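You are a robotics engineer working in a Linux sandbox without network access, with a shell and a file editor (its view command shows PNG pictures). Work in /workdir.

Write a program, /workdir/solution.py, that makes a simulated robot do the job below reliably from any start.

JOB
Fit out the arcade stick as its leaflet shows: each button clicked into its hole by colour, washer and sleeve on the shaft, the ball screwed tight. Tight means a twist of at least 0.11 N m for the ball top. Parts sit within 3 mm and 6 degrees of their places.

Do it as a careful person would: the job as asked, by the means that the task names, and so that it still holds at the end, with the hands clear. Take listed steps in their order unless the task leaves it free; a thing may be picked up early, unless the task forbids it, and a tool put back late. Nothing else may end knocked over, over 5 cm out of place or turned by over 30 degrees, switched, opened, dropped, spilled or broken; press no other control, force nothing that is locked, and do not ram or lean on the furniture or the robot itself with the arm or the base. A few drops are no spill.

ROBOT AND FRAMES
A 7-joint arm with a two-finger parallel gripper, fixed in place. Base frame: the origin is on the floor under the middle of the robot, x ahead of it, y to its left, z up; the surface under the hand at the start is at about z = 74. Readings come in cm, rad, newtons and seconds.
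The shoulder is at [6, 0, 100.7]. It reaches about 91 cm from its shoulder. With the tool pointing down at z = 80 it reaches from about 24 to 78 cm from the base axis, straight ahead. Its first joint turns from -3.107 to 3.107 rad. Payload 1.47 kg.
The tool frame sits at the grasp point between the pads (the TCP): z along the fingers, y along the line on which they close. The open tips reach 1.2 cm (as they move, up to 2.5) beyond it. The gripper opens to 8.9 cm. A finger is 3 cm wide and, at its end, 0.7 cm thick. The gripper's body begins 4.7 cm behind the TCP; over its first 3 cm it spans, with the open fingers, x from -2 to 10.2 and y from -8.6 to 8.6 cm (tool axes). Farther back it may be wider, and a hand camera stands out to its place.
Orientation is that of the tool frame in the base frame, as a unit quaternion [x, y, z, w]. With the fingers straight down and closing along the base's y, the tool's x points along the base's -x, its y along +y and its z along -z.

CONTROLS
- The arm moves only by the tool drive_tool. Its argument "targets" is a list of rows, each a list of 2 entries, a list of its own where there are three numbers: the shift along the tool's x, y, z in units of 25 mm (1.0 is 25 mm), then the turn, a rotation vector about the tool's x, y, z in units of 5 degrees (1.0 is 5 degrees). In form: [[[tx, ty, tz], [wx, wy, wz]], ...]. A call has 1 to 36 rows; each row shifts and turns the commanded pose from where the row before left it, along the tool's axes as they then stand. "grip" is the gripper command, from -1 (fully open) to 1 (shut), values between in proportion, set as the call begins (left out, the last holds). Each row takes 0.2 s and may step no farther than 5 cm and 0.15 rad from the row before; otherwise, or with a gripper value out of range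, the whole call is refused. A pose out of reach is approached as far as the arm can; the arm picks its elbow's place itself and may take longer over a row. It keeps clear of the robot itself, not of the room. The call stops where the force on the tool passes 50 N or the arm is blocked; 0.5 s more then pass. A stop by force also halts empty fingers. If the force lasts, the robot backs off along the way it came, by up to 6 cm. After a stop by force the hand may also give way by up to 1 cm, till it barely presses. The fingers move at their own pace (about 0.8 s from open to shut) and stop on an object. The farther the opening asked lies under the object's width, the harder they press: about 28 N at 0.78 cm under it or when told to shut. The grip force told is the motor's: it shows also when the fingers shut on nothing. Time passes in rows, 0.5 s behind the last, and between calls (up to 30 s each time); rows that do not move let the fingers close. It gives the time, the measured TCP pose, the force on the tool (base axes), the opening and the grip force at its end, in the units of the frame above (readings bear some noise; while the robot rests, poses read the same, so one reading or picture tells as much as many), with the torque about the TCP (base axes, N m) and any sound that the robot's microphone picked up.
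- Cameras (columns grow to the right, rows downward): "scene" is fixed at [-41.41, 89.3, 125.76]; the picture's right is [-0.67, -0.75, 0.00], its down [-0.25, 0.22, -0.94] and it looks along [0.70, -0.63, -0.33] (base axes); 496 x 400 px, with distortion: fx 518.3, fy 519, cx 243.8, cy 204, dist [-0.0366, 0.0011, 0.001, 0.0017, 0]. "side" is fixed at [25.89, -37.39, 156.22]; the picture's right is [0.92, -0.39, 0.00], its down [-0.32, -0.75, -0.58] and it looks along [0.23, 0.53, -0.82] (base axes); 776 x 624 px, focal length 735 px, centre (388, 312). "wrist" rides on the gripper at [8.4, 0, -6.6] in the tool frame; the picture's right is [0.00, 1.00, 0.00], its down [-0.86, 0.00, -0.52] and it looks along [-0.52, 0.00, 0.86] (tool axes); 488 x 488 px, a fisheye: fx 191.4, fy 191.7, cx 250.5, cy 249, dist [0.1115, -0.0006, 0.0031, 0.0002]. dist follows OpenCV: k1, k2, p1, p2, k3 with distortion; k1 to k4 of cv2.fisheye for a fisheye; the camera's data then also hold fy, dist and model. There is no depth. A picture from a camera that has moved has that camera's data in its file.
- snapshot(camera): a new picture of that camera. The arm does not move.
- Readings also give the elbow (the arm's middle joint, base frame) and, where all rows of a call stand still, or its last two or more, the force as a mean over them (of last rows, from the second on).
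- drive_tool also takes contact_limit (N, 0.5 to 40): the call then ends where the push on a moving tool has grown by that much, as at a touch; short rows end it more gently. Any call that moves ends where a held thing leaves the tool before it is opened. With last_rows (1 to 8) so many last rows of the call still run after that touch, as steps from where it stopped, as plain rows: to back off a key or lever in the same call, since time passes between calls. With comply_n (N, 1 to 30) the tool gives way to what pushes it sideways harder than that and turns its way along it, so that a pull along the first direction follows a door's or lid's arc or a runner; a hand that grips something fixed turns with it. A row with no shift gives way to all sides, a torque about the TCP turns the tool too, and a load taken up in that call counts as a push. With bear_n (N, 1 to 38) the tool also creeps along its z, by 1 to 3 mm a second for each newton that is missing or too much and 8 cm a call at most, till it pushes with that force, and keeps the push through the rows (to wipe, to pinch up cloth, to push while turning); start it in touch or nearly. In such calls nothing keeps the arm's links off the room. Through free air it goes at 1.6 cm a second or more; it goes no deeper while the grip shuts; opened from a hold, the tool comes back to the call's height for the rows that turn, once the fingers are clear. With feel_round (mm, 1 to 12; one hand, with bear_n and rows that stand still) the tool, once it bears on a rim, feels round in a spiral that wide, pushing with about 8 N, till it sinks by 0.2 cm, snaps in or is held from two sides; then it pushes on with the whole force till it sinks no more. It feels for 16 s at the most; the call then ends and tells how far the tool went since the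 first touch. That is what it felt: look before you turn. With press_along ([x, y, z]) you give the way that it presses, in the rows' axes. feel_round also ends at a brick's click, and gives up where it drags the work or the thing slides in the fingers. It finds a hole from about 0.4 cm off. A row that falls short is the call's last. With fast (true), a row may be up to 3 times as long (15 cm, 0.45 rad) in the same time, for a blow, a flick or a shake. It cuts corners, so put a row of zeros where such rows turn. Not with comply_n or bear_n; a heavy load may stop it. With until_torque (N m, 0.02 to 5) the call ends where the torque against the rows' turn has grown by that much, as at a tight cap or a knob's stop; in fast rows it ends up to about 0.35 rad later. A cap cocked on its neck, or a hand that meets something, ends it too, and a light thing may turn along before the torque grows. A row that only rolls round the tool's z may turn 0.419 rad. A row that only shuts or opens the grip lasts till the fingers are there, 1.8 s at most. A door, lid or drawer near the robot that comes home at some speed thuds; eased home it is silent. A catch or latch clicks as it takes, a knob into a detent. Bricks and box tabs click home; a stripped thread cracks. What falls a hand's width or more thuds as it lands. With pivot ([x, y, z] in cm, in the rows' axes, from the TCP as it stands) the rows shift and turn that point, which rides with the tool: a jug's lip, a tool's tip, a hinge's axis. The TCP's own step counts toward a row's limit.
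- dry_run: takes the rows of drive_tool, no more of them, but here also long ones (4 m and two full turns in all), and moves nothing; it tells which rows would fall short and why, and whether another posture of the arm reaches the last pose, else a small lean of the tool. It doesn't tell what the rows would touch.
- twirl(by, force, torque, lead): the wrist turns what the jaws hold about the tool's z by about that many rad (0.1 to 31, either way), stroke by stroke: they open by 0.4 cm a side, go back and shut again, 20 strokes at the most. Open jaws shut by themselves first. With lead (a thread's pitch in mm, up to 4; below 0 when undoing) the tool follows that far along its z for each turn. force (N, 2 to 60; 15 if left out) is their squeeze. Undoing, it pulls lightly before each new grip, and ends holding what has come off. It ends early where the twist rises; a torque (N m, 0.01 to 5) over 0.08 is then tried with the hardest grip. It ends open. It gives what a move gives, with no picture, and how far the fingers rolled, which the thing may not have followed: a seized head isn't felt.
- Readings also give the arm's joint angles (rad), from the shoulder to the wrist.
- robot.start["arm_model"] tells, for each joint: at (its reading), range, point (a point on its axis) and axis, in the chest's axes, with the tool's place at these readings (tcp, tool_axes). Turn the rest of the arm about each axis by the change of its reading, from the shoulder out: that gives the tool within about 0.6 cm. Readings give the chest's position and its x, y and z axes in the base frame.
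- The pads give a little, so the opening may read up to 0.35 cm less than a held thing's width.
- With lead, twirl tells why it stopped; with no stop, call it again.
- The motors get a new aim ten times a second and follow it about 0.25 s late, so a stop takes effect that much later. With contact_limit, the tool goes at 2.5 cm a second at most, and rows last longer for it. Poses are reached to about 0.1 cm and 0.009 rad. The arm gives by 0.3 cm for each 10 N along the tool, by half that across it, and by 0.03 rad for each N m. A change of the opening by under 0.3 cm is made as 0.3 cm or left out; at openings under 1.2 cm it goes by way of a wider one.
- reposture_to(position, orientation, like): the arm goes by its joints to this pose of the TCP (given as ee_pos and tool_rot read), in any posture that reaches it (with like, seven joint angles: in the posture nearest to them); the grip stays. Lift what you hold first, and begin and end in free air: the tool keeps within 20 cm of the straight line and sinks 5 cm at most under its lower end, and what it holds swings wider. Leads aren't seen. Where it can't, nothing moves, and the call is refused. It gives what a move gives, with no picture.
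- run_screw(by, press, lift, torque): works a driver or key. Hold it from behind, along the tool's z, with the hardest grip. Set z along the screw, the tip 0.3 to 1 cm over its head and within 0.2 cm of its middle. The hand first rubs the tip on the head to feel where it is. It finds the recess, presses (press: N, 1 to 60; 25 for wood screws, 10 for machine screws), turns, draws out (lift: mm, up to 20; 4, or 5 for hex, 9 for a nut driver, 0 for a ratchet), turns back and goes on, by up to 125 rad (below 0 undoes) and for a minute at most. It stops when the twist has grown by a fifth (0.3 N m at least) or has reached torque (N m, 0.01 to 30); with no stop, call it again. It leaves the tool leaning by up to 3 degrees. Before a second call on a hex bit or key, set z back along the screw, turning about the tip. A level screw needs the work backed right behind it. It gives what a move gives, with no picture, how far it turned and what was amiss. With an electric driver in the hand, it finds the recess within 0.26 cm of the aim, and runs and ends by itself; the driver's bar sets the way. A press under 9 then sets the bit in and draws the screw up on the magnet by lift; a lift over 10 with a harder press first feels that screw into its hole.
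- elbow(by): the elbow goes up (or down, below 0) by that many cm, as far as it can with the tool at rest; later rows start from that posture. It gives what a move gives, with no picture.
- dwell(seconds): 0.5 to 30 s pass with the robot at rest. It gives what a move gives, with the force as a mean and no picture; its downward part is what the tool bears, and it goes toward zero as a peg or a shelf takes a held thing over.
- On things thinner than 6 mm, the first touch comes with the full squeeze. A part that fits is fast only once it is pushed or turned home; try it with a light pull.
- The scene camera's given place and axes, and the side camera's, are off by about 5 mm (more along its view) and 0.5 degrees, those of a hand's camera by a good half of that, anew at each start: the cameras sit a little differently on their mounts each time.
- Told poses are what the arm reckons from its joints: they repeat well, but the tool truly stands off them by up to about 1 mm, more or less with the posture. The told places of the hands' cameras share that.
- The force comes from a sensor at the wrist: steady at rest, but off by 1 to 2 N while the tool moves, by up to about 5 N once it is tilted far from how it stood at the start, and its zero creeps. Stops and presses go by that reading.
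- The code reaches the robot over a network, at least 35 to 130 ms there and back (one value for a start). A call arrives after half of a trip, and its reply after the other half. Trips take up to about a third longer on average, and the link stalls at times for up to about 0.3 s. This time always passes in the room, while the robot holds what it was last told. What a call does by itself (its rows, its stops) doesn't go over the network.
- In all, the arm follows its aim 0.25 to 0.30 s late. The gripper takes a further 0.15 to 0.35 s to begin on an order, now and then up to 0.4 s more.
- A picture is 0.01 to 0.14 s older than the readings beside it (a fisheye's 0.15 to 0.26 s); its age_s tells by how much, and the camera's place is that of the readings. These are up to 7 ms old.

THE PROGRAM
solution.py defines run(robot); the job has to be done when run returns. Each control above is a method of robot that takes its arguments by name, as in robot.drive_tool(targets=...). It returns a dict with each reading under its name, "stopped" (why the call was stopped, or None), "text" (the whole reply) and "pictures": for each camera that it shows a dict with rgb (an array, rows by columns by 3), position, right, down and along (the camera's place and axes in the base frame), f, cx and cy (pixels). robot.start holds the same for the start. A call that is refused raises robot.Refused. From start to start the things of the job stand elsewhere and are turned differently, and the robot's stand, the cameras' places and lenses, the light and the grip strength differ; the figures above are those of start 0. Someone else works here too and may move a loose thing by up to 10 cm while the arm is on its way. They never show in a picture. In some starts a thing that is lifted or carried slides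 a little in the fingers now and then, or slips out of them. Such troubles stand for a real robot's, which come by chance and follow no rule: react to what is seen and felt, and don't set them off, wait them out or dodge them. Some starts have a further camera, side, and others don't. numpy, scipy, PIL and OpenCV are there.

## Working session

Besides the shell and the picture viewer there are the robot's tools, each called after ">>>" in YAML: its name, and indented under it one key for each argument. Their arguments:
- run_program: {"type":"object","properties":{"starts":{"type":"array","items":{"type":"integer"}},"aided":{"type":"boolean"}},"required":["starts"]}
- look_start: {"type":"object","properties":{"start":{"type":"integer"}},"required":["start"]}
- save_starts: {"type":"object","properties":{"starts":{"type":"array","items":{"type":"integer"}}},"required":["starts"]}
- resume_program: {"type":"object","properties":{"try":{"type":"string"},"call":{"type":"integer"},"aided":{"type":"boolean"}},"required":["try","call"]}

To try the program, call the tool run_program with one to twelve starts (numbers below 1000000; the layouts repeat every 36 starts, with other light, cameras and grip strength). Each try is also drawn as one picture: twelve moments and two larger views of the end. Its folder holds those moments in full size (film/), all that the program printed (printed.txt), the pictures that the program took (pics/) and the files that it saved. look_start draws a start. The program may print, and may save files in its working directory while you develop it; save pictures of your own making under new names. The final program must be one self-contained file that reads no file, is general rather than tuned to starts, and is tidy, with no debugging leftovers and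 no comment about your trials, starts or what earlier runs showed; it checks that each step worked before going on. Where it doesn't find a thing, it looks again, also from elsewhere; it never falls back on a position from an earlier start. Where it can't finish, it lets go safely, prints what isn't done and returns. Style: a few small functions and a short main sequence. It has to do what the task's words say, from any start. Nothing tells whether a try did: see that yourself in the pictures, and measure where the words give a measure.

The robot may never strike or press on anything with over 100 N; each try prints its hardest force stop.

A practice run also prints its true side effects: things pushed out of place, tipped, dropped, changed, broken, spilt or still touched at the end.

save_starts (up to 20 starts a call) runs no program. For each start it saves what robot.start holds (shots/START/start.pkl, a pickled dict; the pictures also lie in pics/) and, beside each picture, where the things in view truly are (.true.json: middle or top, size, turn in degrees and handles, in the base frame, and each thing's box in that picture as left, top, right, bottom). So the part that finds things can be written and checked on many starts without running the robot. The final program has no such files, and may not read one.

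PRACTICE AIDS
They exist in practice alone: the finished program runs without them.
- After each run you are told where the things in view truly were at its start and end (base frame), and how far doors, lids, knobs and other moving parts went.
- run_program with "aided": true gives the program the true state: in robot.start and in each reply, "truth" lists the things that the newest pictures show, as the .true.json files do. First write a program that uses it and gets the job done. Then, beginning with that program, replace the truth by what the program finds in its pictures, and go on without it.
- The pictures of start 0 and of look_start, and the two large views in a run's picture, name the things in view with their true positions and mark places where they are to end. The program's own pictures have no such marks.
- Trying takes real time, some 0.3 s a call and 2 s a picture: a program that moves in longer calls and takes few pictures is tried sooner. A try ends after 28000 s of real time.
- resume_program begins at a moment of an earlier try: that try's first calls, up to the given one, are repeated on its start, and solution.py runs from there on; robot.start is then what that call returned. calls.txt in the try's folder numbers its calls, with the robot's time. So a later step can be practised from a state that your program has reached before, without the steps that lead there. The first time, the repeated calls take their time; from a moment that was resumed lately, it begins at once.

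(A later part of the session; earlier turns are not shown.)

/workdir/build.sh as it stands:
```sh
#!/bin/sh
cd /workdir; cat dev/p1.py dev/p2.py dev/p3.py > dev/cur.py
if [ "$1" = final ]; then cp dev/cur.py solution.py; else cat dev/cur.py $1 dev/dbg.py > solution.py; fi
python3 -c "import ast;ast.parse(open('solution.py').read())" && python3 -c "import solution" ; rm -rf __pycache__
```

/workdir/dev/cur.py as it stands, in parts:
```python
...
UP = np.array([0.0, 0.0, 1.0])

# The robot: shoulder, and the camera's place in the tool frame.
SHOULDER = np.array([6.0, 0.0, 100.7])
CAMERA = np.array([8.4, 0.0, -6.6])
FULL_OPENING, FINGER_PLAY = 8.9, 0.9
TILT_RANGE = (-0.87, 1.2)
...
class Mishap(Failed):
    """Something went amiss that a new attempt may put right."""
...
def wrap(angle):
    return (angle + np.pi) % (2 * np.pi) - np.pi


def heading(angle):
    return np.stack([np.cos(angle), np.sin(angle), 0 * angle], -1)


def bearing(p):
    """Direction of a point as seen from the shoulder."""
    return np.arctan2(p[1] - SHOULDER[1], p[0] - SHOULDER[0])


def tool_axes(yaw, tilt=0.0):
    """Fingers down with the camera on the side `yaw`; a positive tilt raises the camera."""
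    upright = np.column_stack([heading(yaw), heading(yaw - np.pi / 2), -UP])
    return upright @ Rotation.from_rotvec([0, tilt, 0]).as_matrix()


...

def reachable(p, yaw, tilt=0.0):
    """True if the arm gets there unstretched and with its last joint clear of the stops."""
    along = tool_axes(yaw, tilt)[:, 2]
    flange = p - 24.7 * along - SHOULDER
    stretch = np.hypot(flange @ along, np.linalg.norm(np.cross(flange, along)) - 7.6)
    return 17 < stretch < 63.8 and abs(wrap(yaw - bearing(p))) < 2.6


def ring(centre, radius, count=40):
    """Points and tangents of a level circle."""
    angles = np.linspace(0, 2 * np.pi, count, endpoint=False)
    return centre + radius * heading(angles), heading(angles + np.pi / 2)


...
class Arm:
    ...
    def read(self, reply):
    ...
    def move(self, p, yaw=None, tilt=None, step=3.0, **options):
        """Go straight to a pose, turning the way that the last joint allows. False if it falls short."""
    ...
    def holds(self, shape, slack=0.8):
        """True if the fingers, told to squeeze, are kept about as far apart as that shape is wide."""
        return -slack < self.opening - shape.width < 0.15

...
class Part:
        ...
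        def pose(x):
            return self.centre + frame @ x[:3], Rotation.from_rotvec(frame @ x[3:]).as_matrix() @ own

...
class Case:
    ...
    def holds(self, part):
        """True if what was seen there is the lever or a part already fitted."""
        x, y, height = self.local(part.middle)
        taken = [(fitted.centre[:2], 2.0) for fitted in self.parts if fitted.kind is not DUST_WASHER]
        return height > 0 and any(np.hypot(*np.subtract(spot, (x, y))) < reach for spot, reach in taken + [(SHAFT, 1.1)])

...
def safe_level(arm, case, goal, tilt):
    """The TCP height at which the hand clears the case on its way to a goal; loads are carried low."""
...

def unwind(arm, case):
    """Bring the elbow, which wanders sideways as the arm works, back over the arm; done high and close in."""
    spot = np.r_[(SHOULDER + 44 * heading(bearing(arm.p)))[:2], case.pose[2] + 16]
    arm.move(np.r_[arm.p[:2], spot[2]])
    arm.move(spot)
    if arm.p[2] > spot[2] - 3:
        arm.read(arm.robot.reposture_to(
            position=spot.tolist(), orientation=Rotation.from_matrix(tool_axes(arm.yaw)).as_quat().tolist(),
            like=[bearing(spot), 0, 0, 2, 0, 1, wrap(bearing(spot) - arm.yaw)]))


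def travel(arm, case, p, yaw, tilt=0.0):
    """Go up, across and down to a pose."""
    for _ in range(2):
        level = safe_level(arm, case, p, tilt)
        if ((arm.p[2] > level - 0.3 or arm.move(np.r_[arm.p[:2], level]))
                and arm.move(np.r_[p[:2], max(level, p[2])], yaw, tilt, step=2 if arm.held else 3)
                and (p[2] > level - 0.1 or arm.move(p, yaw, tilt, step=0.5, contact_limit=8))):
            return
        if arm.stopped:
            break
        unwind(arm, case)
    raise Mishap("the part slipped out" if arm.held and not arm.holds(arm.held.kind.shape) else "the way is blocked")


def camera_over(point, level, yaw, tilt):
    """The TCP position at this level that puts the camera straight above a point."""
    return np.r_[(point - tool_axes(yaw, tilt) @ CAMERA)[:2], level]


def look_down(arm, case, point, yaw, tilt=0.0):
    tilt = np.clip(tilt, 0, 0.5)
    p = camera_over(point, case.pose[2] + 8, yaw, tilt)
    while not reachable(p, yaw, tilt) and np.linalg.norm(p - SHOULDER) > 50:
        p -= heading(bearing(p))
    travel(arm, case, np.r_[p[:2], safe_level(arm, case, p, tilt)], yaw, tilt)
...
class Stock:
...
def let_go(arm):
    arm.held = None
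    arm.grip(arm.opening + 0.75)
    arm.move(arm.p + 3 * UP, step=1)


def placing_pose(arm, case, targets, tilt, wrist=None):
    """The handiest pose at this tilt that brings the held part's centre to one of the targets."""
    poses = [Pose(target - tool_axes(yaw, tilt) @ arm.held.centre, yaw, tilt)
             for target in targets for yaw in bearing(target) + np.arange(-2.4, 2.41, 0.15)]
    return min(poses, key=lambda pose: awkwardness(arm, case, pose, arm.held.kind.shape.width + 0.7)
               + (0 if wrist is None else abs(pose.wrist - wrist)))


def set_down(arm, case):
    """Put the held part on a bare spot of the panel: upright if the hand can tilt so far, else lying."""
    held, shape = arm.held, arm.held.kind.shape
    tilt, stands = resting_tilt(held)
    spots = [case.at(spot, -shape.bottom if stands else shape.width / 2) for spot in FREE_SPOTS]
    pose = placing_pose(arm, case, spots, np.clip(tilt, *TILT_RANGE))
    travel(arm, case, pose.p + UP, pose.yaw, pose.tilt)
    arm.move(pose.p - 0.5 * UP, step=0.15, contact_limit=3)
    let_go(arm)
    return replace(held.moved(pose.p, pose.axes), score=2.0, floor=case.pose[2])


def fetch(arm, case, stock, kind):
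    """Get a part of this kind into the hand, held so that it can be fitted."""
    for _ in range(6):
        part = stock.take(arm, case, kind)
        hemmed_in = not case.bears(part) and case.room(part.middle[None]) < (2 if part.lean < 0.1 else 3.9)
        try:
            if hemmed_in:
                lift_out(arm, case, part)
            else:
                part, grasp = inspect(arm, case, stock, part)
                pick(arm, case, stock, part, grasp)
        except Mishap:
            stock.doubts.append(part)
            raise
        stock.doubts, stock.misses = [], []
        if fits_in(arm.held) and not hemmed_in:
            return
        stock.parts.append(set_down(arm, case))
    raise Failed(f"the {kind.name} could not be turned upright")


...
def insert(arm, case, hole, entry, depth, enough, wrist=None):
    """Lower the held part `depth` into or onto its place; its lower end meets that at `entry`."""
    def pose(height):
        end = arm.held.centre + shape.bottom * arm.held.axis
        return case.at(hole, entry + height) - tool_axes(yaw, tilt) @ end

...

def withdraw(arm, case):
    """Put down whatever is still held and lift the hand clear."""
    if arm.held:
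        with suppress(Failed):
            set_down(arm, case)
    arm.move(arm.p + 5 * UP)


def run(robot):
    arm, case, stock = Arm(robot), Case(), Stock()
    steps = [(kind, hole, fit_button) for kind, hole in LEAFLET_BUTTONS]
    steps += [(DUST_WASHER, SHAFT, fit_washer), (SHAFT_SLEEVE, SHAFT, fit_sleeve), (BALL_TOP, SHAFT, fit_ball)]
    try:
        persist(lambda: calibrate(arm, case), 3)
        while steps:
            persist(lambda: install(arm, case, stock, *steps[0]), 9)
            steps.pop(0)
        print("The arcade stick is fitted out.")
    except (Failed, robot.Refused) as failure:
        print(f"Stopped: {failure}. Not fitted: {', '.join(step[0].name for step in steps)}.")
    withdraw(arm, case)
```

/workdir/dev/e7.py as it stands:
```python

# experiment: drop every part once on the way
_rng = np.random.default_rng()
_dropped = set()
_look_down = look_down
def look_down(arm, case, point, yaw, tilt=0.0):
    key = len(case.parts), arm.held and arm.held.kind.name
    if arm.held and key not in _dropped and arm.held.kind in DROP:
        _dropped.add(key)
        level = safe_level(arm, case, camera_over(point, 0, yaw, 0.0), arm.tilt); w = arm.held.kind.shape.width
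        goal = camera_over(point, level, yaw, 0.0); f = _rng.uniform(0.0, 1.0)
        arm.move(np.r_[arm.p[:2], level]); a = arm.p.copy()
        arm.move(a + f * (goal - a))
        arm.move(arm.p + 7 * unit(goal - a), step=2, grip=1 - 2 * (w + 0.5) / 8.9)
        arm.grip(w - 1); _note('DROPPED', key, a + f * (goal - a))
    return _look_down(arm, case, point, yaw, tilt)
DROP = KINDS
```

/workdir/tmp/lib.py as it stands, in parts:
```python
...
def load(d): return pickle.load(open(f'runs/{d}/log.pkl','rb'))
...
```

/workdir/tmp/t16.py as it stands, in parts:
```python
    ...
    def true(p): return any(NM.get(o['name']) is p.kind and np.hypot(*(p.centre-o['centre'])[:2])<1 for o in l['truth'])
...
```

```bash
cd /workdir && cp dev/p1.py tmp/p1_021.py && cp dev/p3.py tmp/p3_021.py && python3 - <<'EOF'
import re
p=open('dev/p1.py').read()
old=p[p.index('def reachable('):p.index('def ring(')]
new='''def reachable(p, yaw, tilt=0.0):
    """True if the arm gets there unstretched, its wrist bent and its last joint clear of the stops."""
    along = tool_axes(yaw, tilt)[:, 2]
    flange = p - 24.7 * along - SHOULDER
    ahead, aside = flange @ along, np.linalg.norm(np.cross(flange, along)) - 7.6
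    stretch = np.hypot(ahead, aside)
    if not 17 < stretch < 63.8:
        return False
    forearm = np.arccos((FOREARM ** 2 + stretch ** 2 - UPPER_ARM ** 2) / (2 * FOREARM * stretch)) + 0.22
    return np.arctan2(aside, ahead) - forearm > 0.1 and abs(wrap(yaw - bearing(p))) < 2.6


'''
p=p.replace(old,new)
p=p.replace('''# The robot: shoulder, and the camera's place in the tool frame.
SHOULDER = np.array([6.0, 0.0, 100.7])
''','''# The robot; the camera's place is given in the tool frame.
SHOULDER = np.array([6.0, 0.0, 100.7])
UPPER_ARM, FOREARM = 29.8, 35.1
''')
open('dev/p1.py','w').write(p)

p=open('dev/p3.py').read()
old=p[p.index('def unwind('):p.index('def camera_over(')]
new='''def unwind(arm, case):
    """Bring the elbow, which wanders sideways as the arm works, back over the arm; done high and close in."""
    spot = np.r_[(SHOULDER + 44 * heading(bearing(arm.p)))[:2], case.pose[2] + 16]
    arm.move(np.r_[arm.p[:2], spot[2]])
    arm.move(spot, tilt=0.0)
    if arm.p[2] > spot[2] - 3:
        with suppress(arm.robot.Refused):
            arm.read(arm.robot.reposture_to(
                position=spot.tolist(), orientation=Rotation.from_matrix(tool_axes(arm.yaw)).as_quat().tolist(),
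                like=[bearing(spot), 0, 0, 2, 0, 1, wrap(bearing(spot) - arm.yaw)]))


def cross(arm, p, yaw, tilt):
    """Go straight across. A steep tilt is eased while the hand turns, or the wrist could flip over."""
    legs = [(p, yaw, tilt)]
    if max(tilt, arm.tilt) > 0.5 and abs(wrap(yaw - arm.yaw)) > 0.5:
        legs = [(arm.p, arm.yaw, min(arm.tilt, 0.3)), (p, yaw, min(tilt, 0.3))] + legs
    return all(arm.move(*leg, step=2 if arm.held else 3) for leg in legs)


def travel(arm, case, p, yaw, tilt=0.0):
    """Go up, across and down to a pose."""
    for _ in range(2):
        level = safe_level(arm, case, p, tilt)
        if ((arm.p[2] > level - 0.3 or arm.move(np.r_[arm.p[:2], level]))
                and cross(arm, np.r_[p[:2], max(level, p[2])], yaw, tilt)
                and (p[2] > level - 0.1 or arm.move(p, yaw, tilt, step=0.5, contact_limit=8))):
            return
        if arm.stopped:
            break
        unwind(arm, case)
    raise Mishap("the part slipped out" if arm.held and not arm.holds(arm.held.kind.shape) else "the way is blocked")


'''
p=p.replace(old,new)
p=p.replace('''    pose = placing_pose(arm, case, spots, np.clip(tilt, *TILT_RANGE))
''','''    pose = placing_pose(arm, case, spots, np.clip(tilt, *TILT_RANGE), None if stands else 1.6)
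''')
p=p.replace('''        fetch(arm, case, stock, kind)
        fit(arm, case, hole)
''','''        fetch(arm, case, stock, kind)
        stock.spilt = True
        fit(arm, case, hole)
''')
old=p[p.index('def withdraw('):p.index('def run(')]
new='''def withdraw(arm, case):
    """Put down whatever is still held, on the panel or else right below, and lift the hand clear."""
    if arm.held:
        with suppress(Failed, arm.robot.Refused):
            set_down(arm, case)
    if arm.held:
        arm.move(np.r_[arm.p[:2], case.table], step=0.3, contact_limit=3)
        let_go(arm)
    arm.move(arm.p + 5 * UP)


'''
p=p.replace(old,new)
open('dev/p3.py','w').write(p)
EOF
./build.sh && cat > tmp/t40.py <<'EOF'
import sys,glob,pickle,numpy as np
sys.path.insert(0,'dev')
from cur import *
def bend(p,along):
    flange = p - 24.7 * along - SHOULDER
    ahead, aside = flange @ along, np.linalg.norm(np.cross(flange, along)) - 7.6
    s=np.hypot(ahead,aside)
    return np.arctan2(aside, ahead)-np.arccos(np.clip((FOREARM ** 2 + s ** 2 - UPPER_ARM ** 2) / (2 * FOREARM * s),-1,1)) - 0.22
for f in sorted(glob.glob('runs/01[0-7]*/log.pkl')):
    L=pickle.load(open(f,'rb'))
    b=np.array([bend(l['p'],l['axes'][:,2]) for l in L]); i=b.argmin()
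    print(f[5:-8],round(b[i],2),L[i]['tag'][-2:],L[i]['p'].round(), L[i].get('joints',[0]*7)[5])
for r in (25,28,32,36,40,50,60,70):
    print(r,[round(bend(np.array([6+r,0,z]),-UP),2) for z in (77,80,86)],[round(bend(np.array([6+r,0,78]),tool_axes(0.,t)[:,2]),2) for t in (.12,.24,.36,.48)])
EOF
python3 tmp/t40.py
```

```text
010_start20 0.27 ['survey', 'look'] [45. 23. 91.] 0
010_start4 -0.53 ['pick', 'look'] [21. 42. 83.] 0
010_start6 0.27 ['survey', 'look'] [14. 45. 91.] 0
011_start10 0.27 ['survey', 'look'] [23. 41. 91.] 0
011_start11 0.27 ['survey', 'look'] [47. 12. 91.] 0
011_start12 0.27 ['survey', 'look'] [45. 26. 91.] 0
011_start14 0.27 ['survey', 'look'] [44. 29. 91.] 0
011_start22 0.9 ['view_case', 'look'] [51. 20. 89.] 0
011_start3 0.28 ['survey', 'look'] [43. 30. 91.] 0
011_start7 0.27 ['survey', 'look'] [41. 31. 91.] 0
011_start9 0.26 ['survey', 'look'] [39. 30. 91.] 0
012_start15 0.27 ['survey', 'look'] [31. 40. 91.] 0
012_start16 0.27 ['survey', 'look'] [ 48. -10.  91.] 0
012_start17 0.07 ['pick', 'look'] [ 9. 78. 77.] 0
012_start22 -0.25 ['inspect', 'look'] [64. -4. 80.] 0
013_start18 0.27 ['survey', 'look'] [39. 33. 91.] 0
013_start19 -0.28 ['inspect', 'look'] [ 51. -18.  80.] 0
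013_start21 0.27 ['survey', 'look'] [42. 30. 91.] 0
013_start23 -0.41 ['inspect', 'look'] [ 48. -13.  80.] 0
013_start24 0.22 ['look_down', 'look'] [22. 56. 88.] 0
013_start25 -0.25 ['inspect', 'look'] [ 52. -19.  80.] 0
013_start26 0.28 ['survey', 'look'] [42. 28. 91.] 0
013_start8 -0.47 ['inspect', 'look'] [47. -9. 80.] 0
017_start24 0.26 ['survey', 'look'] [44. 23. 91.] 0.278
017_start25 0.27 ['survey', 'look'] [46. 21. 91.] 0.269
017_start8 -0.46 ['inspect', 'look'] [47. -9. 81.] -0.461
25 [np.float64(0.4), np.float64(0.56), np.float64(0.86)] [np.float64(0.3), np.float64(0.12), np.float64(-0.11), np.float64(-0.46)]
28 [np.float64(0.39), np.float64(0.53), np.float64(0.81)] [np.float64(0.27), np.float64(0.08), np.float64(-0.15), np.float64(-0.46)]
32 [np.float64(0.4), np.float64(0.53), np.float64(0.77)] [np.float64(0.27), np.float64(0.07), np.float64(-0.16), np.float64(-0.43)]
36 [np.float64(0.43), np.float64(0.54), np.float64(0.75)] [np.float64(0.28), np.float64(0.09), np.float64(-0.13), np.float64(-0.38)]
40 [np.float64(0.47), np.float64(0.57), np.float64(0.76)] [np.float64(0.32), np.float64(0.12), np.float64(-0.09), np.float64(-0.33)]
50 [np.float64(0.61), np.float64(0.68), np.float64(0.83)] [np.float64(0.44), np.float64(0.24), np.float64(0.04), np.float64(-0.18)]
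60 [np.float64(0.8), np.float64(0.86), np.float64(0.99)] [np.float64(0.61), np.float64(0.41), np.float64(0.2), np.float64(-0.0)]
70 [np.float64(1.11), np.float64(1.17), np.float64(1.3)] [np.float64(0.87), np.float64(0.64), np.float64(0.42), np.float64(0.21)]
```

```bash
cd /workdir && grep -H " inspect v" runs/01[0-7]*/notes.txt | grep -v " t0$" | cut -c6-170; echo; grep -H "placing_pose" runs/01[0-7]*/notes.txt | awk '{t=substr($NF,2)+0; if (t>0.1||t<-0.1) print}' | cut -c6-120; grep -h "shaft sleeve" -A0 shots/*/*wrist*.true.json 2>/dev/null | head -2; ls shots | wc -l; ls shots/8 shots/8/*
```

```text
010_start20/notes.txt:  122.2 #82 inspect v18 shaft sleeve[53.77, 49.3, 74.71][-0.57, 0.82, -0.0]s0.81 grasp rel-1.77 t-0.5
010_start4/notes.txt:  132.1 #91 inspect v19 shaft sleeve[10.82, 80.72, 74.73][-0.26, 0.97, -0.0]s0.92 grasp rel0.33 t0.48
010_start4/notes.txt:  163.6 #114 inspect v22 shaft sleeve[21.22, 43.45, 80.53][0.02, 1.0, 0.0]s0.55 grasp rel0.33 t0.8
010_start6/notes.txt:  161.8 #111 inspect v26 shaft sleeve[2.65, 73.65, 75.15][-0.0, -0.0, 1.0]s0.84 grasp rel0.75 t0.24
011_start12/notes.txt:  565.5 #399 inspect v62 shaft sleeve[11.08, 72.02, 75.56][0.0, -0.0, 1.0]s0.83 grasp rel-0.75 t0.12
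012_start15/notes.txt:  619.9 #416 inspect v85 blue button[34.42, 46.84, 80.55][-0.01, -0.02, -1.0]s0.73 grasp rel-0.45 t-0.5
012_start15/notes.txt:  649.5 #438 inspect v88 blue button[21.25, 56.48, 81.41][0.63, 0.77, 0.1]s0.72 grasp rel-0.41 t-0.24
012_start15/notes.txt:  680.5 #463 inspect v91 blue button[30.04, 48.08, 81.41][0.8, 0.59, 0.1]s0.76 grasp rel-0.47 t-0.24
012_start15/notes.txt:  711.5 #488 inspect v94 blue button[20.91, 56.34, 81.41][0.64, 0.77, 0.1]s0.73 grasp rel-0.43 t-0.24
012_start16/notes.txt:  344.8 #244 inspect v51 green button[50.57, -19.94, 76.05][0.95, 0.29, 0.1]s0.67 grasp rel0.72 t0.12
012_start16/notes.txt:  383.6 #270 inspect v54 green button[57.24, 20.79, 81.45][0.39, 0.91, 0.1]s0.72 grasp rel0.78 t0.12
012_start16/notes.txt:  414.7 #296 inspect v57 green button[44.49, 7.94, 81.45][0.57, 0.81, 0.1]s0.82 grasp rel-2.41 t0.8
012_start17/notes.txt:  756.0 #549 inspect v107 blue button[9.21, 79.42, 76.03][-0.43, -0.9, 0.1]s0.65 grasp rel-0.41 t0.8
012_start22/notes.txt:  389.6 #232 inspect v44 yellow button[40.64, 34.65, 81.44][-0.58, -0.81, 0.1]s0.46 grasp rel0.17 t0.48
012_start22/notes.txt:  877.1 #549 inspect v107 blue button[67.47, -4.26, 74.78][0.0, -0.08, -1.0]s0.57 grasp rel-1.50 t-0.5
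012_start22/notes.txt:  909.0 #571 inspect v110 blue button[44.55, 18.21, 81.44][0.63, -0.77, 0.1]s0.69 grasp rel-1.33 t0.12
012_start22/notes.txt:  940.4 #596 inspect v113 blue button[55.79, 32.38, 81.44][0.72, -0.69, 0.1]s0.69 grasp rel-1.35 t0.12
012_start22/notes.txt:  971.9 #621 inspect v116 blue button[43.85, 18.57, 81.44][0.61, -0.79, 0.1]s0.71 grasp rel-1.36 t-0.24
013_start18/notes.txt:  541.4 #357 inspect v55 dust washer[15.76, 75.02, 75.25][0.0, -0.0, 1.0]s0.90 grasp rel-0.60 t0.24
013_start18/notes.txt:  584.6 #389 inspect v60 shaft sleeve[24.59, 78.17, 75.57][-0.0, -0.0, 1.0]s0.89 grasp rel-0.30 t0.48
013_start18/notes.txt:  627.8 #418 inspect v65 ball top[11.09, 70.36, 75.82][-0.0, -0.0, 1.0]s0.88 grasp rel-0.30 t0.12
013_start21/notes.txt:  485.3 #342 inspect v50 dust washer[5.12, 71.6, 75.22][0.0, -0.0, 1.0]s0.90 grasp rel-0.90 t0.12
013_start21/notes.txt:  527.8 #374 inspect v55 shaft sleeve[10.92, 71.86, 75.54][-0.0, 0.0, 1.0]s0.86 grasp rel0.30 t0.12
013_start24/notes.txt:  620.8 #404 inspect v69 dust washer[12.16, 71.53, 75.23][-0.0, 0.0, 1.0]s0.81 grasp rel-0.75 t0.12
013_start24/notes.txt:  666.3 #437 inspect v74 shaft sleeve[16.03, 79.65, 75.55][0.0, 0.0, 1.0]s0.86 grasp rel-0.15 t0.48
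013_start8/notes.txt:  714.8 #479 inspect v83 shaft sleeve[45.72, 13.24, 80.45][0.84, 0.54, 0.0]s0.54 grasp rel0.24 t-0.5
013_start8/notes.txt:  768.7 #510 inspect v91 shaft sleeve[51.08, 54.05, 75.15][-0.0, -0.0, 1.0]s0.90 grasp rel-1.50 t0.12
017_start24/notes.txt:  588.4 #397 inspect v65 dust washer[12.17, 71.54, 75.22][-0.0, -0.0, 1.0]s0.91 grasp rel-0.75 t0.12
017_start24/notes.txt:  638.8 #433 inspect v72 shaft sleeve[16.04, 79.65, 75.54][-0.0, -0.0, 1.0]s0.82 grasp rel-0.15 t0.48
017_start8/notes.txt:  581.5 #408 inspect v64 shaft sleeve[51.01, 54.04, 75.13][-0.0, -0.0, 1.0]s0.95 grasp rel-1.50 t0.12

010_start20/notes.txt:  131.5 #90 placing_pose v19 grasp rel-1.70 t1.077165886379328
010_start4/notes.txt:  142.0 #99 placing_pose v20 grasp rel0.31 t0.4076556395028976
010_start4/notes.txt:  172.9 #122 placing_pose v23 grasp rel1.31 t-0.7764898547093967
010_start4/notes.txt:  188.5 #133 placing_pose v24 grasp rel1.31 t-0.7764898547093967
010_start6/notes.txt:  171.2 #119 placing_pose v27 grasp rel0.15 t0.247425411507352
010_start6/notes.txt:  217.4 #153 placing_pose v33 grasp rel2.40 t-0.17954542102289744
010_start6/notes.txt:  255.8 #183 placing_pose v37 grasp rel2.40 t-0.1462942179414675
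010_start6/notes.txt:  259.8 #188 placing_pose v38 grasp rel2.39 t-0.28128241490324984
011_start12/notes.txt:  574.8 #407 placing_pose v63 grasp rel-0.15 t0.1204661399236906
012_start15/notes.txt:  629.0 #424 placing_pose v86 grasp rel-0.47 t1.1591362742566922
012_start15/notes.txt:  660.5 #448 placing_pose v89 grasp rel-0.45 t-0.26855251867257124
012_start15/notes.txt:  693.0 #473 placing_pose v92 grasp rel-0.45 t-0.2684601607375403
012_start15/notes.txt:  720.8 #496 placing_pose v95 grasp rel-0.45 t-0.2645500962542138
012_start16/notes.txt:  431.9 #307 placing_pose v58 grasp rel-2.38 t-0.6763135583929996
012_start16/notes.txt:  649.8 #464 placing_pose v84 grasp rel2.41 t0.18293334129119085
012_start16/notes.txt:  654.0 #467 placing_pose v84 grasp rel2.41 t0.18293334129119085
012_start16/notes.txt:  720.2 #520 placing_pose v92 grasp rel2.41 t0.18764753001388046
012_start16/notes.txt:  756.0 #547 placing_pose v96 grasp rel2.41 t0.1196572743214546
012_start17/notes.txt:  772.1 #560 placing_pose v108 grasp rel-1.48 t-0.6758405949193576
012_start17/notes.txt:  779.5 #563 placing_pose v108 grasp rel-1.48 t-0.6758405949193576
012_start17/notes.txt:  783.4 #566 placing_pose v108 grasp rel-1.48 t-0.6758405949193576
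012_start17/notes.txt:  787.1 #569 placing_pose v108 grasp rel-1.48 t-0.6758405949193576
012_start17/notes.txt:  791.0 #572 placing_pose v108 grasp rel-1.48 t-0.6758405949193576
012_start17/notes.txt:  794.9 #575 placing_pose v108 grasp rel-1.48 t-0.6758405949193576
012_start17/notes.txt:  798.9 #578 placing_pose v108 grasp rel-1.48 t-0.6758405949193576
012_start17/notes.txt:  802.6 #581 placing_pose v108 grasp rel-1.48 t-0.6758405949193576
012_start22/notes.txt:  404.5 #242 placing_pose v45 grasp rel0.15 t0.5026686196028008
012_start22/notes.txt:  887.1 #557 placing_pose v108 grasp rel-1.40 t1.0668521198911587
012_start22/notes.txt:  981.7 #629 placing_pose v117 grasp rel-1.34 t-0.27031112655918244
013_start18/notes.txt:  551.0 #365 placing_pose v56 grasp rel-0.60 t0.23907878143543854
013_start18/notes.txt:  594.3 #397 placing_pose v61 grasp rel0.15 t0.4791361607808265
013_start18/notes.txt:  637.6 #426 placing_pose v66 grasp rel1.95 t0.11873036783520877
013_start21/notes.txt:  494.3 #350 placing_pose v51 grasp rel-0.90 t0.12588983754182967
013_start21/notes.txt:  536.4 #382 placing_pose v56 grasp rel-0.45 t0.11911720345586453
013_start23/notes.txt:  557.5 #390 placing_pose v56 grasp rel-0.76 t0.17148636981291576
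013_start24/notes.txt:  630.8 #412 placing_pose v70 grasp rel-0.75 t0.11642976346190576
013_start24/notes.txt:  676.8 #445 placing_pose v75 grasp rel0.15 t0.47851182286210964
013_start25/notes.txt:  561.2 #409 placing_pose v64 grasp rel-0.60 t0.11210707509594854
013_start8/notes.txt:  785.3 #521 placing_pose v92 grasp rel-0.90 t0.12328055777449878
017_start24/notes.txt:  597.5 #405 placing_pose v66 grasp rel-0.75 t0.12263262670409396
017_start24/notes.txt:  648.0 #441 placing_pose v73 grasp rel0.30 t0.47724353759057386
017_start24/notes.txt:  658.8 #450 placing_pose v76 grasp rel0.30 t0.47724353759057386
017_start8/notes.txt:  591.1 #416 placing_pose v65 grasp rel-1.80 t0.11566824969408795
017_start8/notes.txt:  598.3 #422 placing_pose v67 grasp rel-0.30 t0.11566824969408795
36
shots/8/start.pkl

shots/8:
pics
start.pkl

shots/8/pics:
000_scene.json
000_scene.png
000_scene.true.json
000_side.json
000_side.png
000_side.true.json
000_wrist.json
000_wrist.png
000_wrist.true.json
```

```bash
cd /workdir && grep -B8 -A1 "inspect RAISED" runs/017_start8/notes.txt runs/013_start19/notes.txt runs/013_start25/notes.txt | cut -c6-200; python3 - <<'EOF'
import json
for s in range(36):
    T=json.load(open(f'shots/{s}/pics/000_scene.true.json'))
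    T=T if isinstance(T,list) else T.get('things',T)
    if s==0: print(str(T)[:600])
EOF
```

```text
[{'name': 'arcade stick case', 'centre': [51.1, 18.4, 78.7], 'size': [30.0, 20.0, 9.4], 'yaw': -97.0, 'tilt': 0, 'foot_top_z': [74.0, 83.4], 'box': [127, 202, 272, 276]}, {'name': 'dust washer', 'centre': [49.2, 42.0, 75.3], 'size': [3.8, 3.6, 0.2], 'yaw': -90.0, 'tilt': 0, 'foot_top_z': [75.2, 75.4], 'box': [110, 269, 128, 278]}, {'name': 'shaft sleeve', 'centre': [57.6, 42.3, 75.6], 'size': [1.4, 1.4, 2.4], 'yaw': -102.0, 'tilt': 0, 'foot_top_z': [74.4, 76.8], 'box': [96, 254, 102, 267]}, {'name': 'red arcade button', 'centre': [50.5, -14.0, 75.8], 'size': [3.3, 3.3, 2.9], 'yaw': -83.0, 'til
```

```bash
cd /workdir && python3 - <<'EOF'
import sys,pickle,numpy as np
for r in ('017_start8','013_start19','013_start25','013_start23'):
    L=pickle.load(open(f'runs/{r}/log.pkl','rb'))
    N=open(f'runs/{r}/notes.txt').read().splitlines()
    for i,l in enumerate(L):
        if l['axes'][2,2]>-0.85:
            print(r,i,l['n'],l['tag'],l['p'].round(1),l['axes'][:,2].round(2))
            for n in N:
                k=int(n.split('#')[1].split()[0])
                if abs(k-l['n'])<=8: print('   ',n[:150])
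EOF
```

```text
017_start8 17 83 ['install', 'fetch', 'inspect', 'look'] [46.7 -9.2 80.5] [ 0.59  0.   -0.81]
      125.6 #83 settled v17 yellow button[50.51, -9.21, 76.41][0.0, 0.0, 1.0]s0.78
      125.6 #83 settled v17 yellow button[50.53, -9.46, 75.09][-0.0, 0.0, -1.0]s0.51
      125.6 #83 settled v17 yellow button[50.58, -8.45, 75.99][-0.02, 0.99, -0.12]s0.45
      125.6 #83 settled v17 yellow button[50.12, -9.9, 75.99][-0.64, -0.73, 0.24]s0.50
      125.6 #83 settled v17 yellow button[51.2, -9.66, 75.99][0.76, -0.62, 0.19]s0.49
      125.6 #83 settled v17 yellow button[49.95, -9.28, 75.45][-0.84, -0.11, 0.53]s0.59
      125.6 #83 inspect v17 yellow button[50.51, -9.21, 76.41][0.0, 0.0, 1.0]s0.78 grasp rel0.60 t0
013_start19 17 83 ['install', 'fetch', 'inspect', 'look'] [ 51.  -18.1  80.4] [ 0.59 -0.   -0.8 ]
      124.8 #83 settled v17 yellow button[54.86, -18.17, 76.45][-0.0, -0.0, 1.0]s0.79
      124.8 #83 settled v17 yellow button[54.8, -18.07, 75.93][0.02, -0.04, -1.0]s0.35
      124.8 #83 settled v17 yellow button[54.12, -18.53, 76.03][-0.79, -0.56, 0.27]s0.52
      124.8 #83 settled v17 yellow button[54.97, -17.43, 76.03][0.02, 0.95, 0.31]s0.47
      124.8 #83 settled v17 yellow button[54.26, -18.25, 75.73][-0.81, -0.02, 0.58]s0.55
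      124.8 #83 inspect v17 yellow button[54.86, -18.17, 76.45][-0.0, -0.0, 1.0]s0.79 grasp rel0.60 t0
013_start25 17 83 ['install', 'fetch', 'inspect', 'look'] [ 51.8 -19.3  80.5] [ 0.59  0.   -0.8 ]
      120.7 #83 settled v17 yellow button[55.62, -19.3, 76.48][0.0, -0.0, 1.0]s0.80
      120.7 #83 settled v17 yellow button[55.5, -19.06, 75.16][0.0, 0.0, -1.0]s0.51
      120.7 #83 settled v17 yellow button[55.12, -19.89, 76.06][-0.75, -0.59, 0.3]s0.50
      120.7 #83 settled v17 yellow button[56.23, -19.84, 76.06][0.82, -0.53, 0.23]s0.51
      120.7 #83 settled v17 yellow button[55.79, -18.53, 76.06][0.23, 0.97, -0.12]s0.47
      120.7 #83 settled v17 yellow button[55.1, -19.28, 75.58][-0.79, 0.04, 0.61]s0.52
      120.7 #83 inspect v17 yellow button[55.62, -19.3, 76.48][0.0, -0.0, 1.0]s0.80 grasp rel1.05 t0
013_start23 41 275 ['install', 'fetch', 'inspect', 'look'] [ 47.7 -12.9  80.5] [ 0.6  0.  -0.8]
      391.9 #275 settled v41 yellow button[51.46, -12.71, 76.53][0.0, -0.0, 1.0]s0.78
      391.9 #275 settled v41 yellow button[51.48, -12.7, 76.94][0.07, -0.04, -1.0]s0.48
      391.9 #275 settled v41 yellow button[50.77, -13.1, 76.11][-0.81, -0.53, 0.25]s0.39
      391.9 #275 settled v41 yellow button[51.84, -12.0, 76.11][0.24, 0.96, -0.15]s0.45
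      391.9 #275 settled v41 yellow button[52.21, -13.02, 76.11][0.79, -0.6, -0.13]s0.42
      391.9 #275 settled v41 yellow button[50.95, -12.77, 75.62][-0.87, -0.06, 0.48]s0.47
      391.9 #275 inspect v41 yellow button[51.46, -12.71, 76.53][0.0, -0.0, 1.0]s0.78 grasp rel1.05 t0
```

```bash
cd /workdir && cat dev/e7.py dev/e8.py > dev/e78.py && ./build.sh dev/e78.py && tail -3 dev/e78.py
```

```text
    return _look_down(arm, case, point, yaw, tilt)
DROP = KINDS
LEAFLET_BUTTONS = []
```

>>> run_program:
  starts: [3,8,9,12,18,21]
  aided: true

```text
start 3: the program ran to its end; ended at 496 s after 316 calls; force stops 0; side effects: none; picture: runs/022_start3/film.png
truly, at the start (base frame, cm): arcade stick case middle [46.4, 23.7, 78.7], turned -91.0 degrees; dust washer middle [44.2, 47.0, 75.3], turned -90.0 degrees; shaft sleeve middle [50.2, 47.0, 75.6], turned -90.0 degrees; red arcade button middle [44.1, -8.1, 75.8], turned -93.0 degrees; yellow arcade button middle [31.7, -0.7, 75.8], turned -93.0 degrees; green arcade button middle [37.7, -7.8, 75.8], turned -93.0 degrees; blue arcade button middle [50.8, -1.6, 75.8], turned -93.0 degrees; blue arcade button middle [31.3, -7.5, 75.8], turned -93.0 degrees; green arcade button middle [44.4, -1.3, 75.8], turned -93.0 degrees; red arcade button middle [38.1, -1.0, 75.8], turned -93.0 degrees; yellow arcade button middle [50.5, -8.4, 75.8], turned -93.0 degrees; small white button middle [31.4, 47.0, 75.8], turned -90.0 degrees; ball top middle [37.6, 47.0, 76.0], turned -90.0 degrees; lever tray middle [41.0, 47.0, 74.6], turned -90.0 degrees
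truly, at the end (base frame, cm): arcade stick case middle [46.4, 23.7, 78.7], turned -91.0 degrees; dust washer middle [52.9, 24.3, 79.9], turned -91.0 degrees; shaft sleeve middle [50.2, 47.0, 75.6], turned -90.0 degrees; red arcade button middle [44.1, -8.1, 75.8], turned -93.0 degrees; yellow arcade button middle [31.7, -0.7, 75.8], turned -93.0 degrees; green arcade button middle [37.7, -7.8, 75.8], turned -93.0 degrees; blue arcade button middle [50.8, -1.6, 75.8], turned -93.0 degrees; blue arcade button middle [31.3, -7.5, 75.8], turned -93.0 degrees; green arcade button middle [44.4, -1.3, 75.8], turned -93.0 degrees; red arcade button middle [38.1, -1.0, 75.8], turned -93.0 degrees; yellow arcade button middle [50.5, -8.4, 75.8], turned -93.0 degrees; small white button middle [31.4, 47.0, 75.8], turned -90.0 degrees; ball top middle [37.6, 47.0, 76.0], turned -90.0 degrees; leaflet middle [73.7, 12.6, 87.3], turned -79.0 degrees; button tray middle [41.1, -4.5, 74.5], turned -93.0 degrees; lever tray middle [41.0, 47.0, 74.6], turned -90.0 degrees
Trying again: the dust washer was lost.
Trying again: the dust washer was missed.
Trying again: the dust washer is not where it was.
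Trying again: the dust washer was missed.
Trying again: the dust washer was missed.
Trying again: the dust washer is not there at a closer look.
Trying again: the dust washer is not there at a closer look.
Trying again: the dust washer is not where it was.
Stopped: the dust washer is not there at a closer look. Not fitted: dust washer, shaft sleeve, ball top.

start 8: the program ran to its end; ended at 499 s after 322 calls; force stops 0; side effects: none; picture: runs/022_start8/film.png
truly, at the start (base frame, cm): arcade stick case middle [45.7, 21.9, 78.7], turned -89.0 degrees; dust washer middle [44.2, 47.0, 75.3], turned -90.0 degrees; shaft sleeve middle [51.0, 54.1, 75.2], turned -96.0 degrees; red arcade button middle [44.2, -9.2, 75.8], turned -90.0 degrees; yellow arcade button middle [31.4, -2.5, 75.8], turned -90.0 degrees; green arcade button middle [37.8, -9.3, 75.8], turned -90.0 degrees; blue arcade button middle [50.6, -2.4, 75.8], turned -90.0 degrees; blue arcade button middle [31.4, -9.3, 75.8], turned -90.0 degrees; green arcade button middle [44.2, -2.4, 75.8], turned -90.0 degrees; red arcade button middle [37.8, -2.5, 75.8], turned -90.0 degrees; yellow arcade button middle [50.6, -9.2, 75.8], turned -90.0 degrees; small white button middle [31.4, 47.0, 75.8], turned -90.0 degrees; ball top middle [37.6, 47.0, 76.0], turned -90.0 degrees; button tray middle [41.0, -5.9, 74.5], turned -90.0 degrees; battery cell middle [51.3, -24.4, 74.9], turned -90.0 degrees; battery cell middle [55.3, -24.4, 74.9], turned -90.0 degrees
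truly, at the end (base frame, cm): arcade stick case middle [45.7, 21.9, 78.7], turned -89.0 degrees; dust washer middle [52.9, 26.7, 79.9], turned -90.0 degrees; shaft sleeve middle [51.0, 54.1, 75.2], turned -96.0 degrees; red arcade button middle [44.2, -9.2, 75.8], turned -90.0 degrees; yellow arcade button middle [31.4, -2.5, 75.8], turned -90.0 degrees; green arcade button middle [37.8, -9.3, 75.8], turned -90.0 degrees; blue arcade button middle [50.6, -2.4, 75.8], turned -90.0 degrees; blue arcade button middle [31.4, -9.3, 75.8], turned -90.0 degrees; green arcade button middle [44.2, -2.4, 75.8], turned -90.0 degrees; red arcade button middle [37.8, -2.5, 75.8], turned -90.0 degrees; yellow arcade button middle [50.6, -9.2, 75.8], turned -90.0 degrees; small white button middle [31.4, 47.0, 75.8], turned -90.0 degrees; ball top middle [37.6, 47.0, 76.0], turned -90.0 degrees; leaflet middle [69.3, 9.8, 87.3], turned -90.0 degrees; button tray middle [41.0, -5.9, 74.5], turned -90.0 degrees; lever tray middle [41.0, 47.0, 74.6], turned -90.0 degrees
Trying again: the dust washer was lost.
Trying again: the dust washer was missed.
Trying again: the dust washer was missed.
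Trying again: the dust washer was missed.
Trying again: the dust washer was missed.
Trying again: the dust washer was missed.
Trying again: the dust washer was missed.
Trying again: the dust washer is not there at a closer look.
Stopped: the dust washer is not there at a closer look. Not fitted: dust washer, shaft sleeve, ball top.

start 9: the program ran to its end; ended at 465 s after 307 calls; force stops 0; side effects: none; picture: runs/022_start9/film.png
truly, at the start (base frame, cm): arcade stick case middle [43.8, 10.9, 78.7], turned -86.0 degrees; dust washer middle [44.2, 37.0, 75.3], turned -90.0 degrees; shaft sleeve middle [52.5, 36.8, 75.6], turned -111.0 degrees; red arcade button middle [43.9, -18.6, 75.8], turned -86.0 degrees; yellow arcade button middle [30.6, -12.7, 75.8], turned -86.0 degrees; green arcade button middle [37.5, -19.0, 75.8], turned -86.0 degrees; blue arcade button middle [49.8, -11.4, 75.8], turned -86.0 degrees; blue arcade button middle [31.1, -19.5, 75.8], turned -86.0 degrees; green arcade button middle [43.4, -11.8, 75.8], turned -86.0 degrees; red arcade button middle [37.0, -12.2, 75.8], turned -86.0 degrees; yellow arcade button middle [50.3, -18.1, 75.8], turned -86.0 degrees; small white button middle [31.4, 37.0, 75.8], turned -90.0 degrees; ball top middle [37.6, 37.0, 76.0], turned -90.0 degrees; button tray middle [40.4, -15.4, 74.5], turned -86.0 degrees; leaflet middle [69.4, -3.5, 87.3], turned -91.0 degrees
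truly, at the end (base frame, cm): arcade stick case middle [43.8, 10.9, 78.7], turned -86.0 degrees; dust washer middle [45.1, 29.4, 74.1], turned -91.0 degrees; shaft sleeve middle [52.5, 36.8, 75.6], turned -111.0 degrees; red arcade button middle [43.9, -18.6, 75.8], turned -86.0 degrees; yellow arcade button middle [30.6, -12.7, 75.8], turned -86.0 degrees; green arcade button middle [37.5, -19.0, 75.8], turned -86.0 degrees; blue arcade button middle [49.8, -11.4, 75.8], turned -86.0 degrees; blue arcade button middle [31.1, -19.5, 75.8], turned -86.0 degrees; green arcade button middle [43.4, -11.8, 75.8], turned -86.0 degrees; red arcade button middle [37.0, -12.2, 75.8], turned -86.0 degrees; yellow arcade button middle [50.3, -18.1, 75.8], turned -86.0 degrees; small white button middle [31.4, 37.0, 75.8], turned -90.0 degrees; ball top middle [37.6, 37.0, 76.0], turned -90.0 degrees; lever tray middle [41.0, 37.0, 74.6], turned -90.0 degrees; duster middle [65.5, 40.8, 76.1], its own corners [[62.3, 37.1, 74.1], [69.0, 31.8, 74.1], [60.4, 35.6, 74.1], [72.3, 44.4, 74.1]], 18% lying open; leaflet middle [69.4, -3.5, 87.3], turned -91.0 degrees
Trying again: the dust washer was lost.
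Trying again: the dust washer is not there at a closer look.
Trying again: the dust washer was missed.
Trying again: the dust washer is not there at a closer look.
Trying again: the dust washer is not where it was.
Trying again: the dust washer was missed.
Trying again: the dust washer was missed.
Trying again: the dust washer is not there at a closer look.
Stopped: the dust washer was missed. Not fitted: dust washer, shaft sleeve, ball top.

start 12: the program ran to its end; ended at 513 s after 317 calls; force stops 0; side effects: none; picture: runs/022_start12/film.png
truly, at the start (base frame, cm): arcade stick case middle [24.9, 51.1, 78.7], turned -43.0 degrees; dust washer middle [8.6, 68.0, 75.3], turned -45.0 degrees; shaft sleeve middle [11.0, 72.0, 75.6], turned -134.0 degrees; red arcade button middle [48.7, 30.6, 75.8], turned -44.0 degrees; yellow arcade button middle [34.9, 26.1, 75.8], turned -44.0 degrees; green arcade button middle [44.3, 26.0, 75.8], turned -44.0 degrees; blue arcade button middle [48.3, 39.9, 75.8], turned -44.0 degrees; blue arcade button middle [39.8, 21.4, 75.8], turned -44.0 degrees; green arcade button middle [43.8, 35.3, 75.8], turned -44.0 degrees; red arcade button middle [39.4, 30.7, 75.8], turned -44.0 degrees; yellow arcade button middle [53.2, 35.1, 75.8], turned -44.0 degrees; small white button middle [-0.4, 59.0, 75.8], turned -45.0 degrees; ball top middle [4.0, 63.4, 76.0], turned -45.0 degrees; lever tray middle [6.4, 65.8, 74.6], turned -45.0 degrees
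truly, at the end (base frame, cm): arcade stick case middle [24.9, 51.1, 78.7], turned -43.0 degrees; dust washer middle [18.3, 62.8, 79.9], turned -44.0 degrees; shaft sleeve middle [12.6, 69.4, 75.6], turned -135.0 degrees; red arcade button middle [48.7, 30.6, 75.8], turned -44.0 degrees; yellow arcade button middle [34.9, 26.1, 75.8], turned -44.0 degrees; green arcade button middle [44.3, 26.0, 75.8], turned -44.0 degrees; blue arcade button middle [48.3, 39.9, 75.8], turned -44.0 degrees; blue arcade button middle [39.8, 21.4, 75.8], turned -44.0 degrees; green arcade button middle [43.8, 35.3, 75.8], turned -44.0 degrees; red arcade button middle [39.4, 30.7, 75.8], turned -44.0 degrees; yellow arcade button middle [53.2, 35.1, 75.8], turned -44.0 degrees; small white button middle [-0.4, 59.0, 75.8], turned -45.0 degrees; ball top middle [4.0, 63.4, 76.0], turned -45.0 degrees; lever tray middle [6.4, 65.8, 74.6], turned -45.0 degrees; duster middle [21.1, 85.7, 76.1], its own corners [[21.4, 80.9, 74.1], [29.8, 81.9, 74.1], [21.1, 78.5, 74.1], [23.3, 93.1, 74.1]], 18% lying open; leaflet middle [52.8, 68.6, 87.3], turned -66.0 degrees
Trying again: the dust washer was lost.
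Trying again: the dust washer was missed.
Trying again: the dust washer was missed.
Trying again: the dust washer was missed.
Trying again: the dust washer was missed.
Trying again: the dust washer is not there at a closer look.
Trying again: the dust washer is not there at a closer look.
Trying again: the dust washer is not there at a closer look.
Stopped: the dust washer was missed. Not fitted: dust washer, shaft sleeve, ball top.

start 18: the program ran to its end; ended at 353 s after 226 calls; force stops 0; side effects: none; picture: runs/022_start18/film.png
truly, at the start (base frame, cm): arcade stick case middle [33.9, 58.5, 78.7], turned -50.0 degrees; dust washer middle [15.7, 75.1, 75.3], turned -45.0 degrees; shaft sleeve middle [24.5, 78.3, 75.6], turned 59.0 degrees; red arcade button middle [56.0, 37.4, 75.8], turned -42.0 degrees; yellow arcade button middle [42.4, 32.5, 75.8], turned -42.0 degrees; green arcade button middle [51.7, 32.6, 75.8], turned -42.0 degrees; blue arcade button middle [55.3, 46.7, 75.8], turned -42.0 degrees; blue arcade button middle [47.4, 27.9, 75.8], turned -42.0 degrees; green arcade button middle [51.0, 42.0, 75.8], turned -42.0 degrees; red arcade button middle [46.7, 37.2, 75.8], turned -42.0 degrees; yellow arcade button middle [60.3, 42.1, 75.8], turned -42.0 degrees; small white button middle [6.6, 66.0, 75.8], turned -45.0 degrees; ball top middle [11.0, 70.4, 76.0], turned -45.0 degrees; lever tray middle [13.4, 72.8, 74.6], turned -45.0 degrees
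truly, at the end (base frame, cm): arcade stick case middle [33.9, 58.5, 78.7], turned -50.0 degrees; dust washer middle [8.4, 77.4, 74.7], turned 7.0 degrees; shaft sleeve middle [24.5, 78.3, 75.6], turned 59.0 degrees; red arcade button middle [56.0, 37.4, 75.8], turned -42.0 degrees; yellow arcade button middle [42.4, 32.5, 75.8], turned -42.0 degrees; green arcade button middle [51.7, 32.6, 75.8], turned -42.0 degrees; blue arcade button middle [55.3, 46.7, 75.8], turned -42.0 degrees; blue arcade button middle [47.4, 27.9, 75.8], turned -42.0 degrees; green arcade button middle [51.0, 42.0, 75.8], turned -42.0 degrees; red arcade button middle [46.7, 37.2, 75.8], turned -42.0 degrees; yellow arcade button middle [60.3, 42.1, 75.8], turned -42.0 degrees; small white button middle [6.6, 66.0, 75.8], turned -45.0 degrees; ball top middle [11.0, 70.4, 76.0], turned -45.0 degrees; lever tray middle [13.4, 72.8, 74.6], turned -45.0 degrees; duster middle [28.1, 92.8, 76.1], its own corners [[28.5, 88.0, 74.1], [36.9, 89.0, 74.1], [28.2, 85.6, 74.1], [30.4, 100.2, 74.1]], 18% lying open; leaflet middle [55.0, 73.6, 87.3], turned -43.0 degrees
Trying again: the dust washer was lost.
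Trying again: the dust washer is out of reach.
Trying again: the dust washer is out of reach.
Trying again: the dust washer is out of reach.
Trying again: the dust washer is out of reach.
Trying again: the dust washer is out of reach.
Trying again: the dust washer is out of reach.
Trying again: the dust washer is out of reach.
Stopped: the dust washer is out of reach. Not fitted: dust washer, shaft sleeve, ball top.

start 21: the program ran to its end; ended at 368 s after 245 calls; force stops 0; side effects: none; picture: runs/022_start21/film.png
truly, at the start (base frame, cm): arcade stick case middle [23.7, 58.1, 78.7], turned -48.0 degrees; dust washer middle [5.1, 71.6, 75.3], turned -45.0 degrees; shaft sleeve middle [10.9, 71.8, 75.6], turned 77.0 degrees; red arcade button middle [45.7, 34.4, 75.8], turned -42.0 degrees; yellow arcade button middle [32.1, 29.5, 75.8], turned -42.0 degrees; green arcade button middle [41.5, 29.7, 75.8], turned -42.0 degrees; blue arcade button middle [45.0, 43.8, 75.8], turned -42.0 degrees; blue arcade button middle [37.2, 24.9, 75.8], turned -42.0 degrees; green arcade button middle [40.7, 39.0, 75.8], turned -42.0 degrees; red arcade button middle [36.4, 34.2, 75.8], turned -42.0 degrees; yellow arcade button middle [50.0, 39.2, 75.8], turned -42.0 degrees; small white button middle [-4.0, 62.5, 75.8], turned -45.0 degrees; ball top middle [0.4, 66.9, 76.0], turned -45.0 degrees; battery cell middle [60.6, 26.1, 74.9], turned -45.0 degrees; button tray middle [41.1, 34.3, 74.5], turned -42.0 degrees; battery cell middle [63.4, 28.9, 74.9], turned -45.0 degrees
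truly, at the end (base frame, cm): arcade stick case middle [23.7, 58.1, 78.7], turned -48.0 degrees; dust washer middle [3.3, 73.0, 75.0], turned 15.0 degrees; shaft sleeve middle [10.9, 71.8, 75.6], turned 77.0 degrees; red arcade button middle [45.7, 34.4, 75.8], turned -42.0 degrees; yellow arcade button middle [32.1, 29.5, 75.8], turned -42.0 degrees; green arcade button middle [41.5, 29.7, 75.8], turned -42.0 degrees; blue arcade button middle [45.0, 43.8, 75.8], turned -42.0 degrees; blue arcade button middle [37.2, 24.9, 75.8], turned -42.0 degrees; green arcade button middle [40.7, 39.0, 75.8], turned -42.0 degrees; red arcade button middle [36.4, 34.2, 75.8], turned -42.0 degrees; yellow arcade button middle [50.0, 39.2, 75.8], turned -42.0 degrees; small white button middle [-4.0, 62.5, 75.8], turned -45.0 degrees; ball top middle [0.4, 66.9, 76.0], turned -45.0 degrees; button tray middle [41.1, 34.3, 74.5], turned -42.0 degrees; battery cell middle [60.6, 26.1, 74.9], turned -45.0 degrees; battery cell middle [63.4, 28.9, 74.9], turned -45.0 degrees
Trying again: the dust washer was lost.
Trying again: the dust washer is out of reach.
Trying again: the dust washer is out of reach.
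Trying again: the dust washer is out of reach.
Trying again: the dust washer is out of reach.
Trying again: the dust washer is out of reach.
Trying again: the dust washer is out of reach.
Trying again: the dust washer is out of reach.
Stopped: the dust washer is out of reach. Not fitted: dust washer, shaft sleeve, ball top.
```

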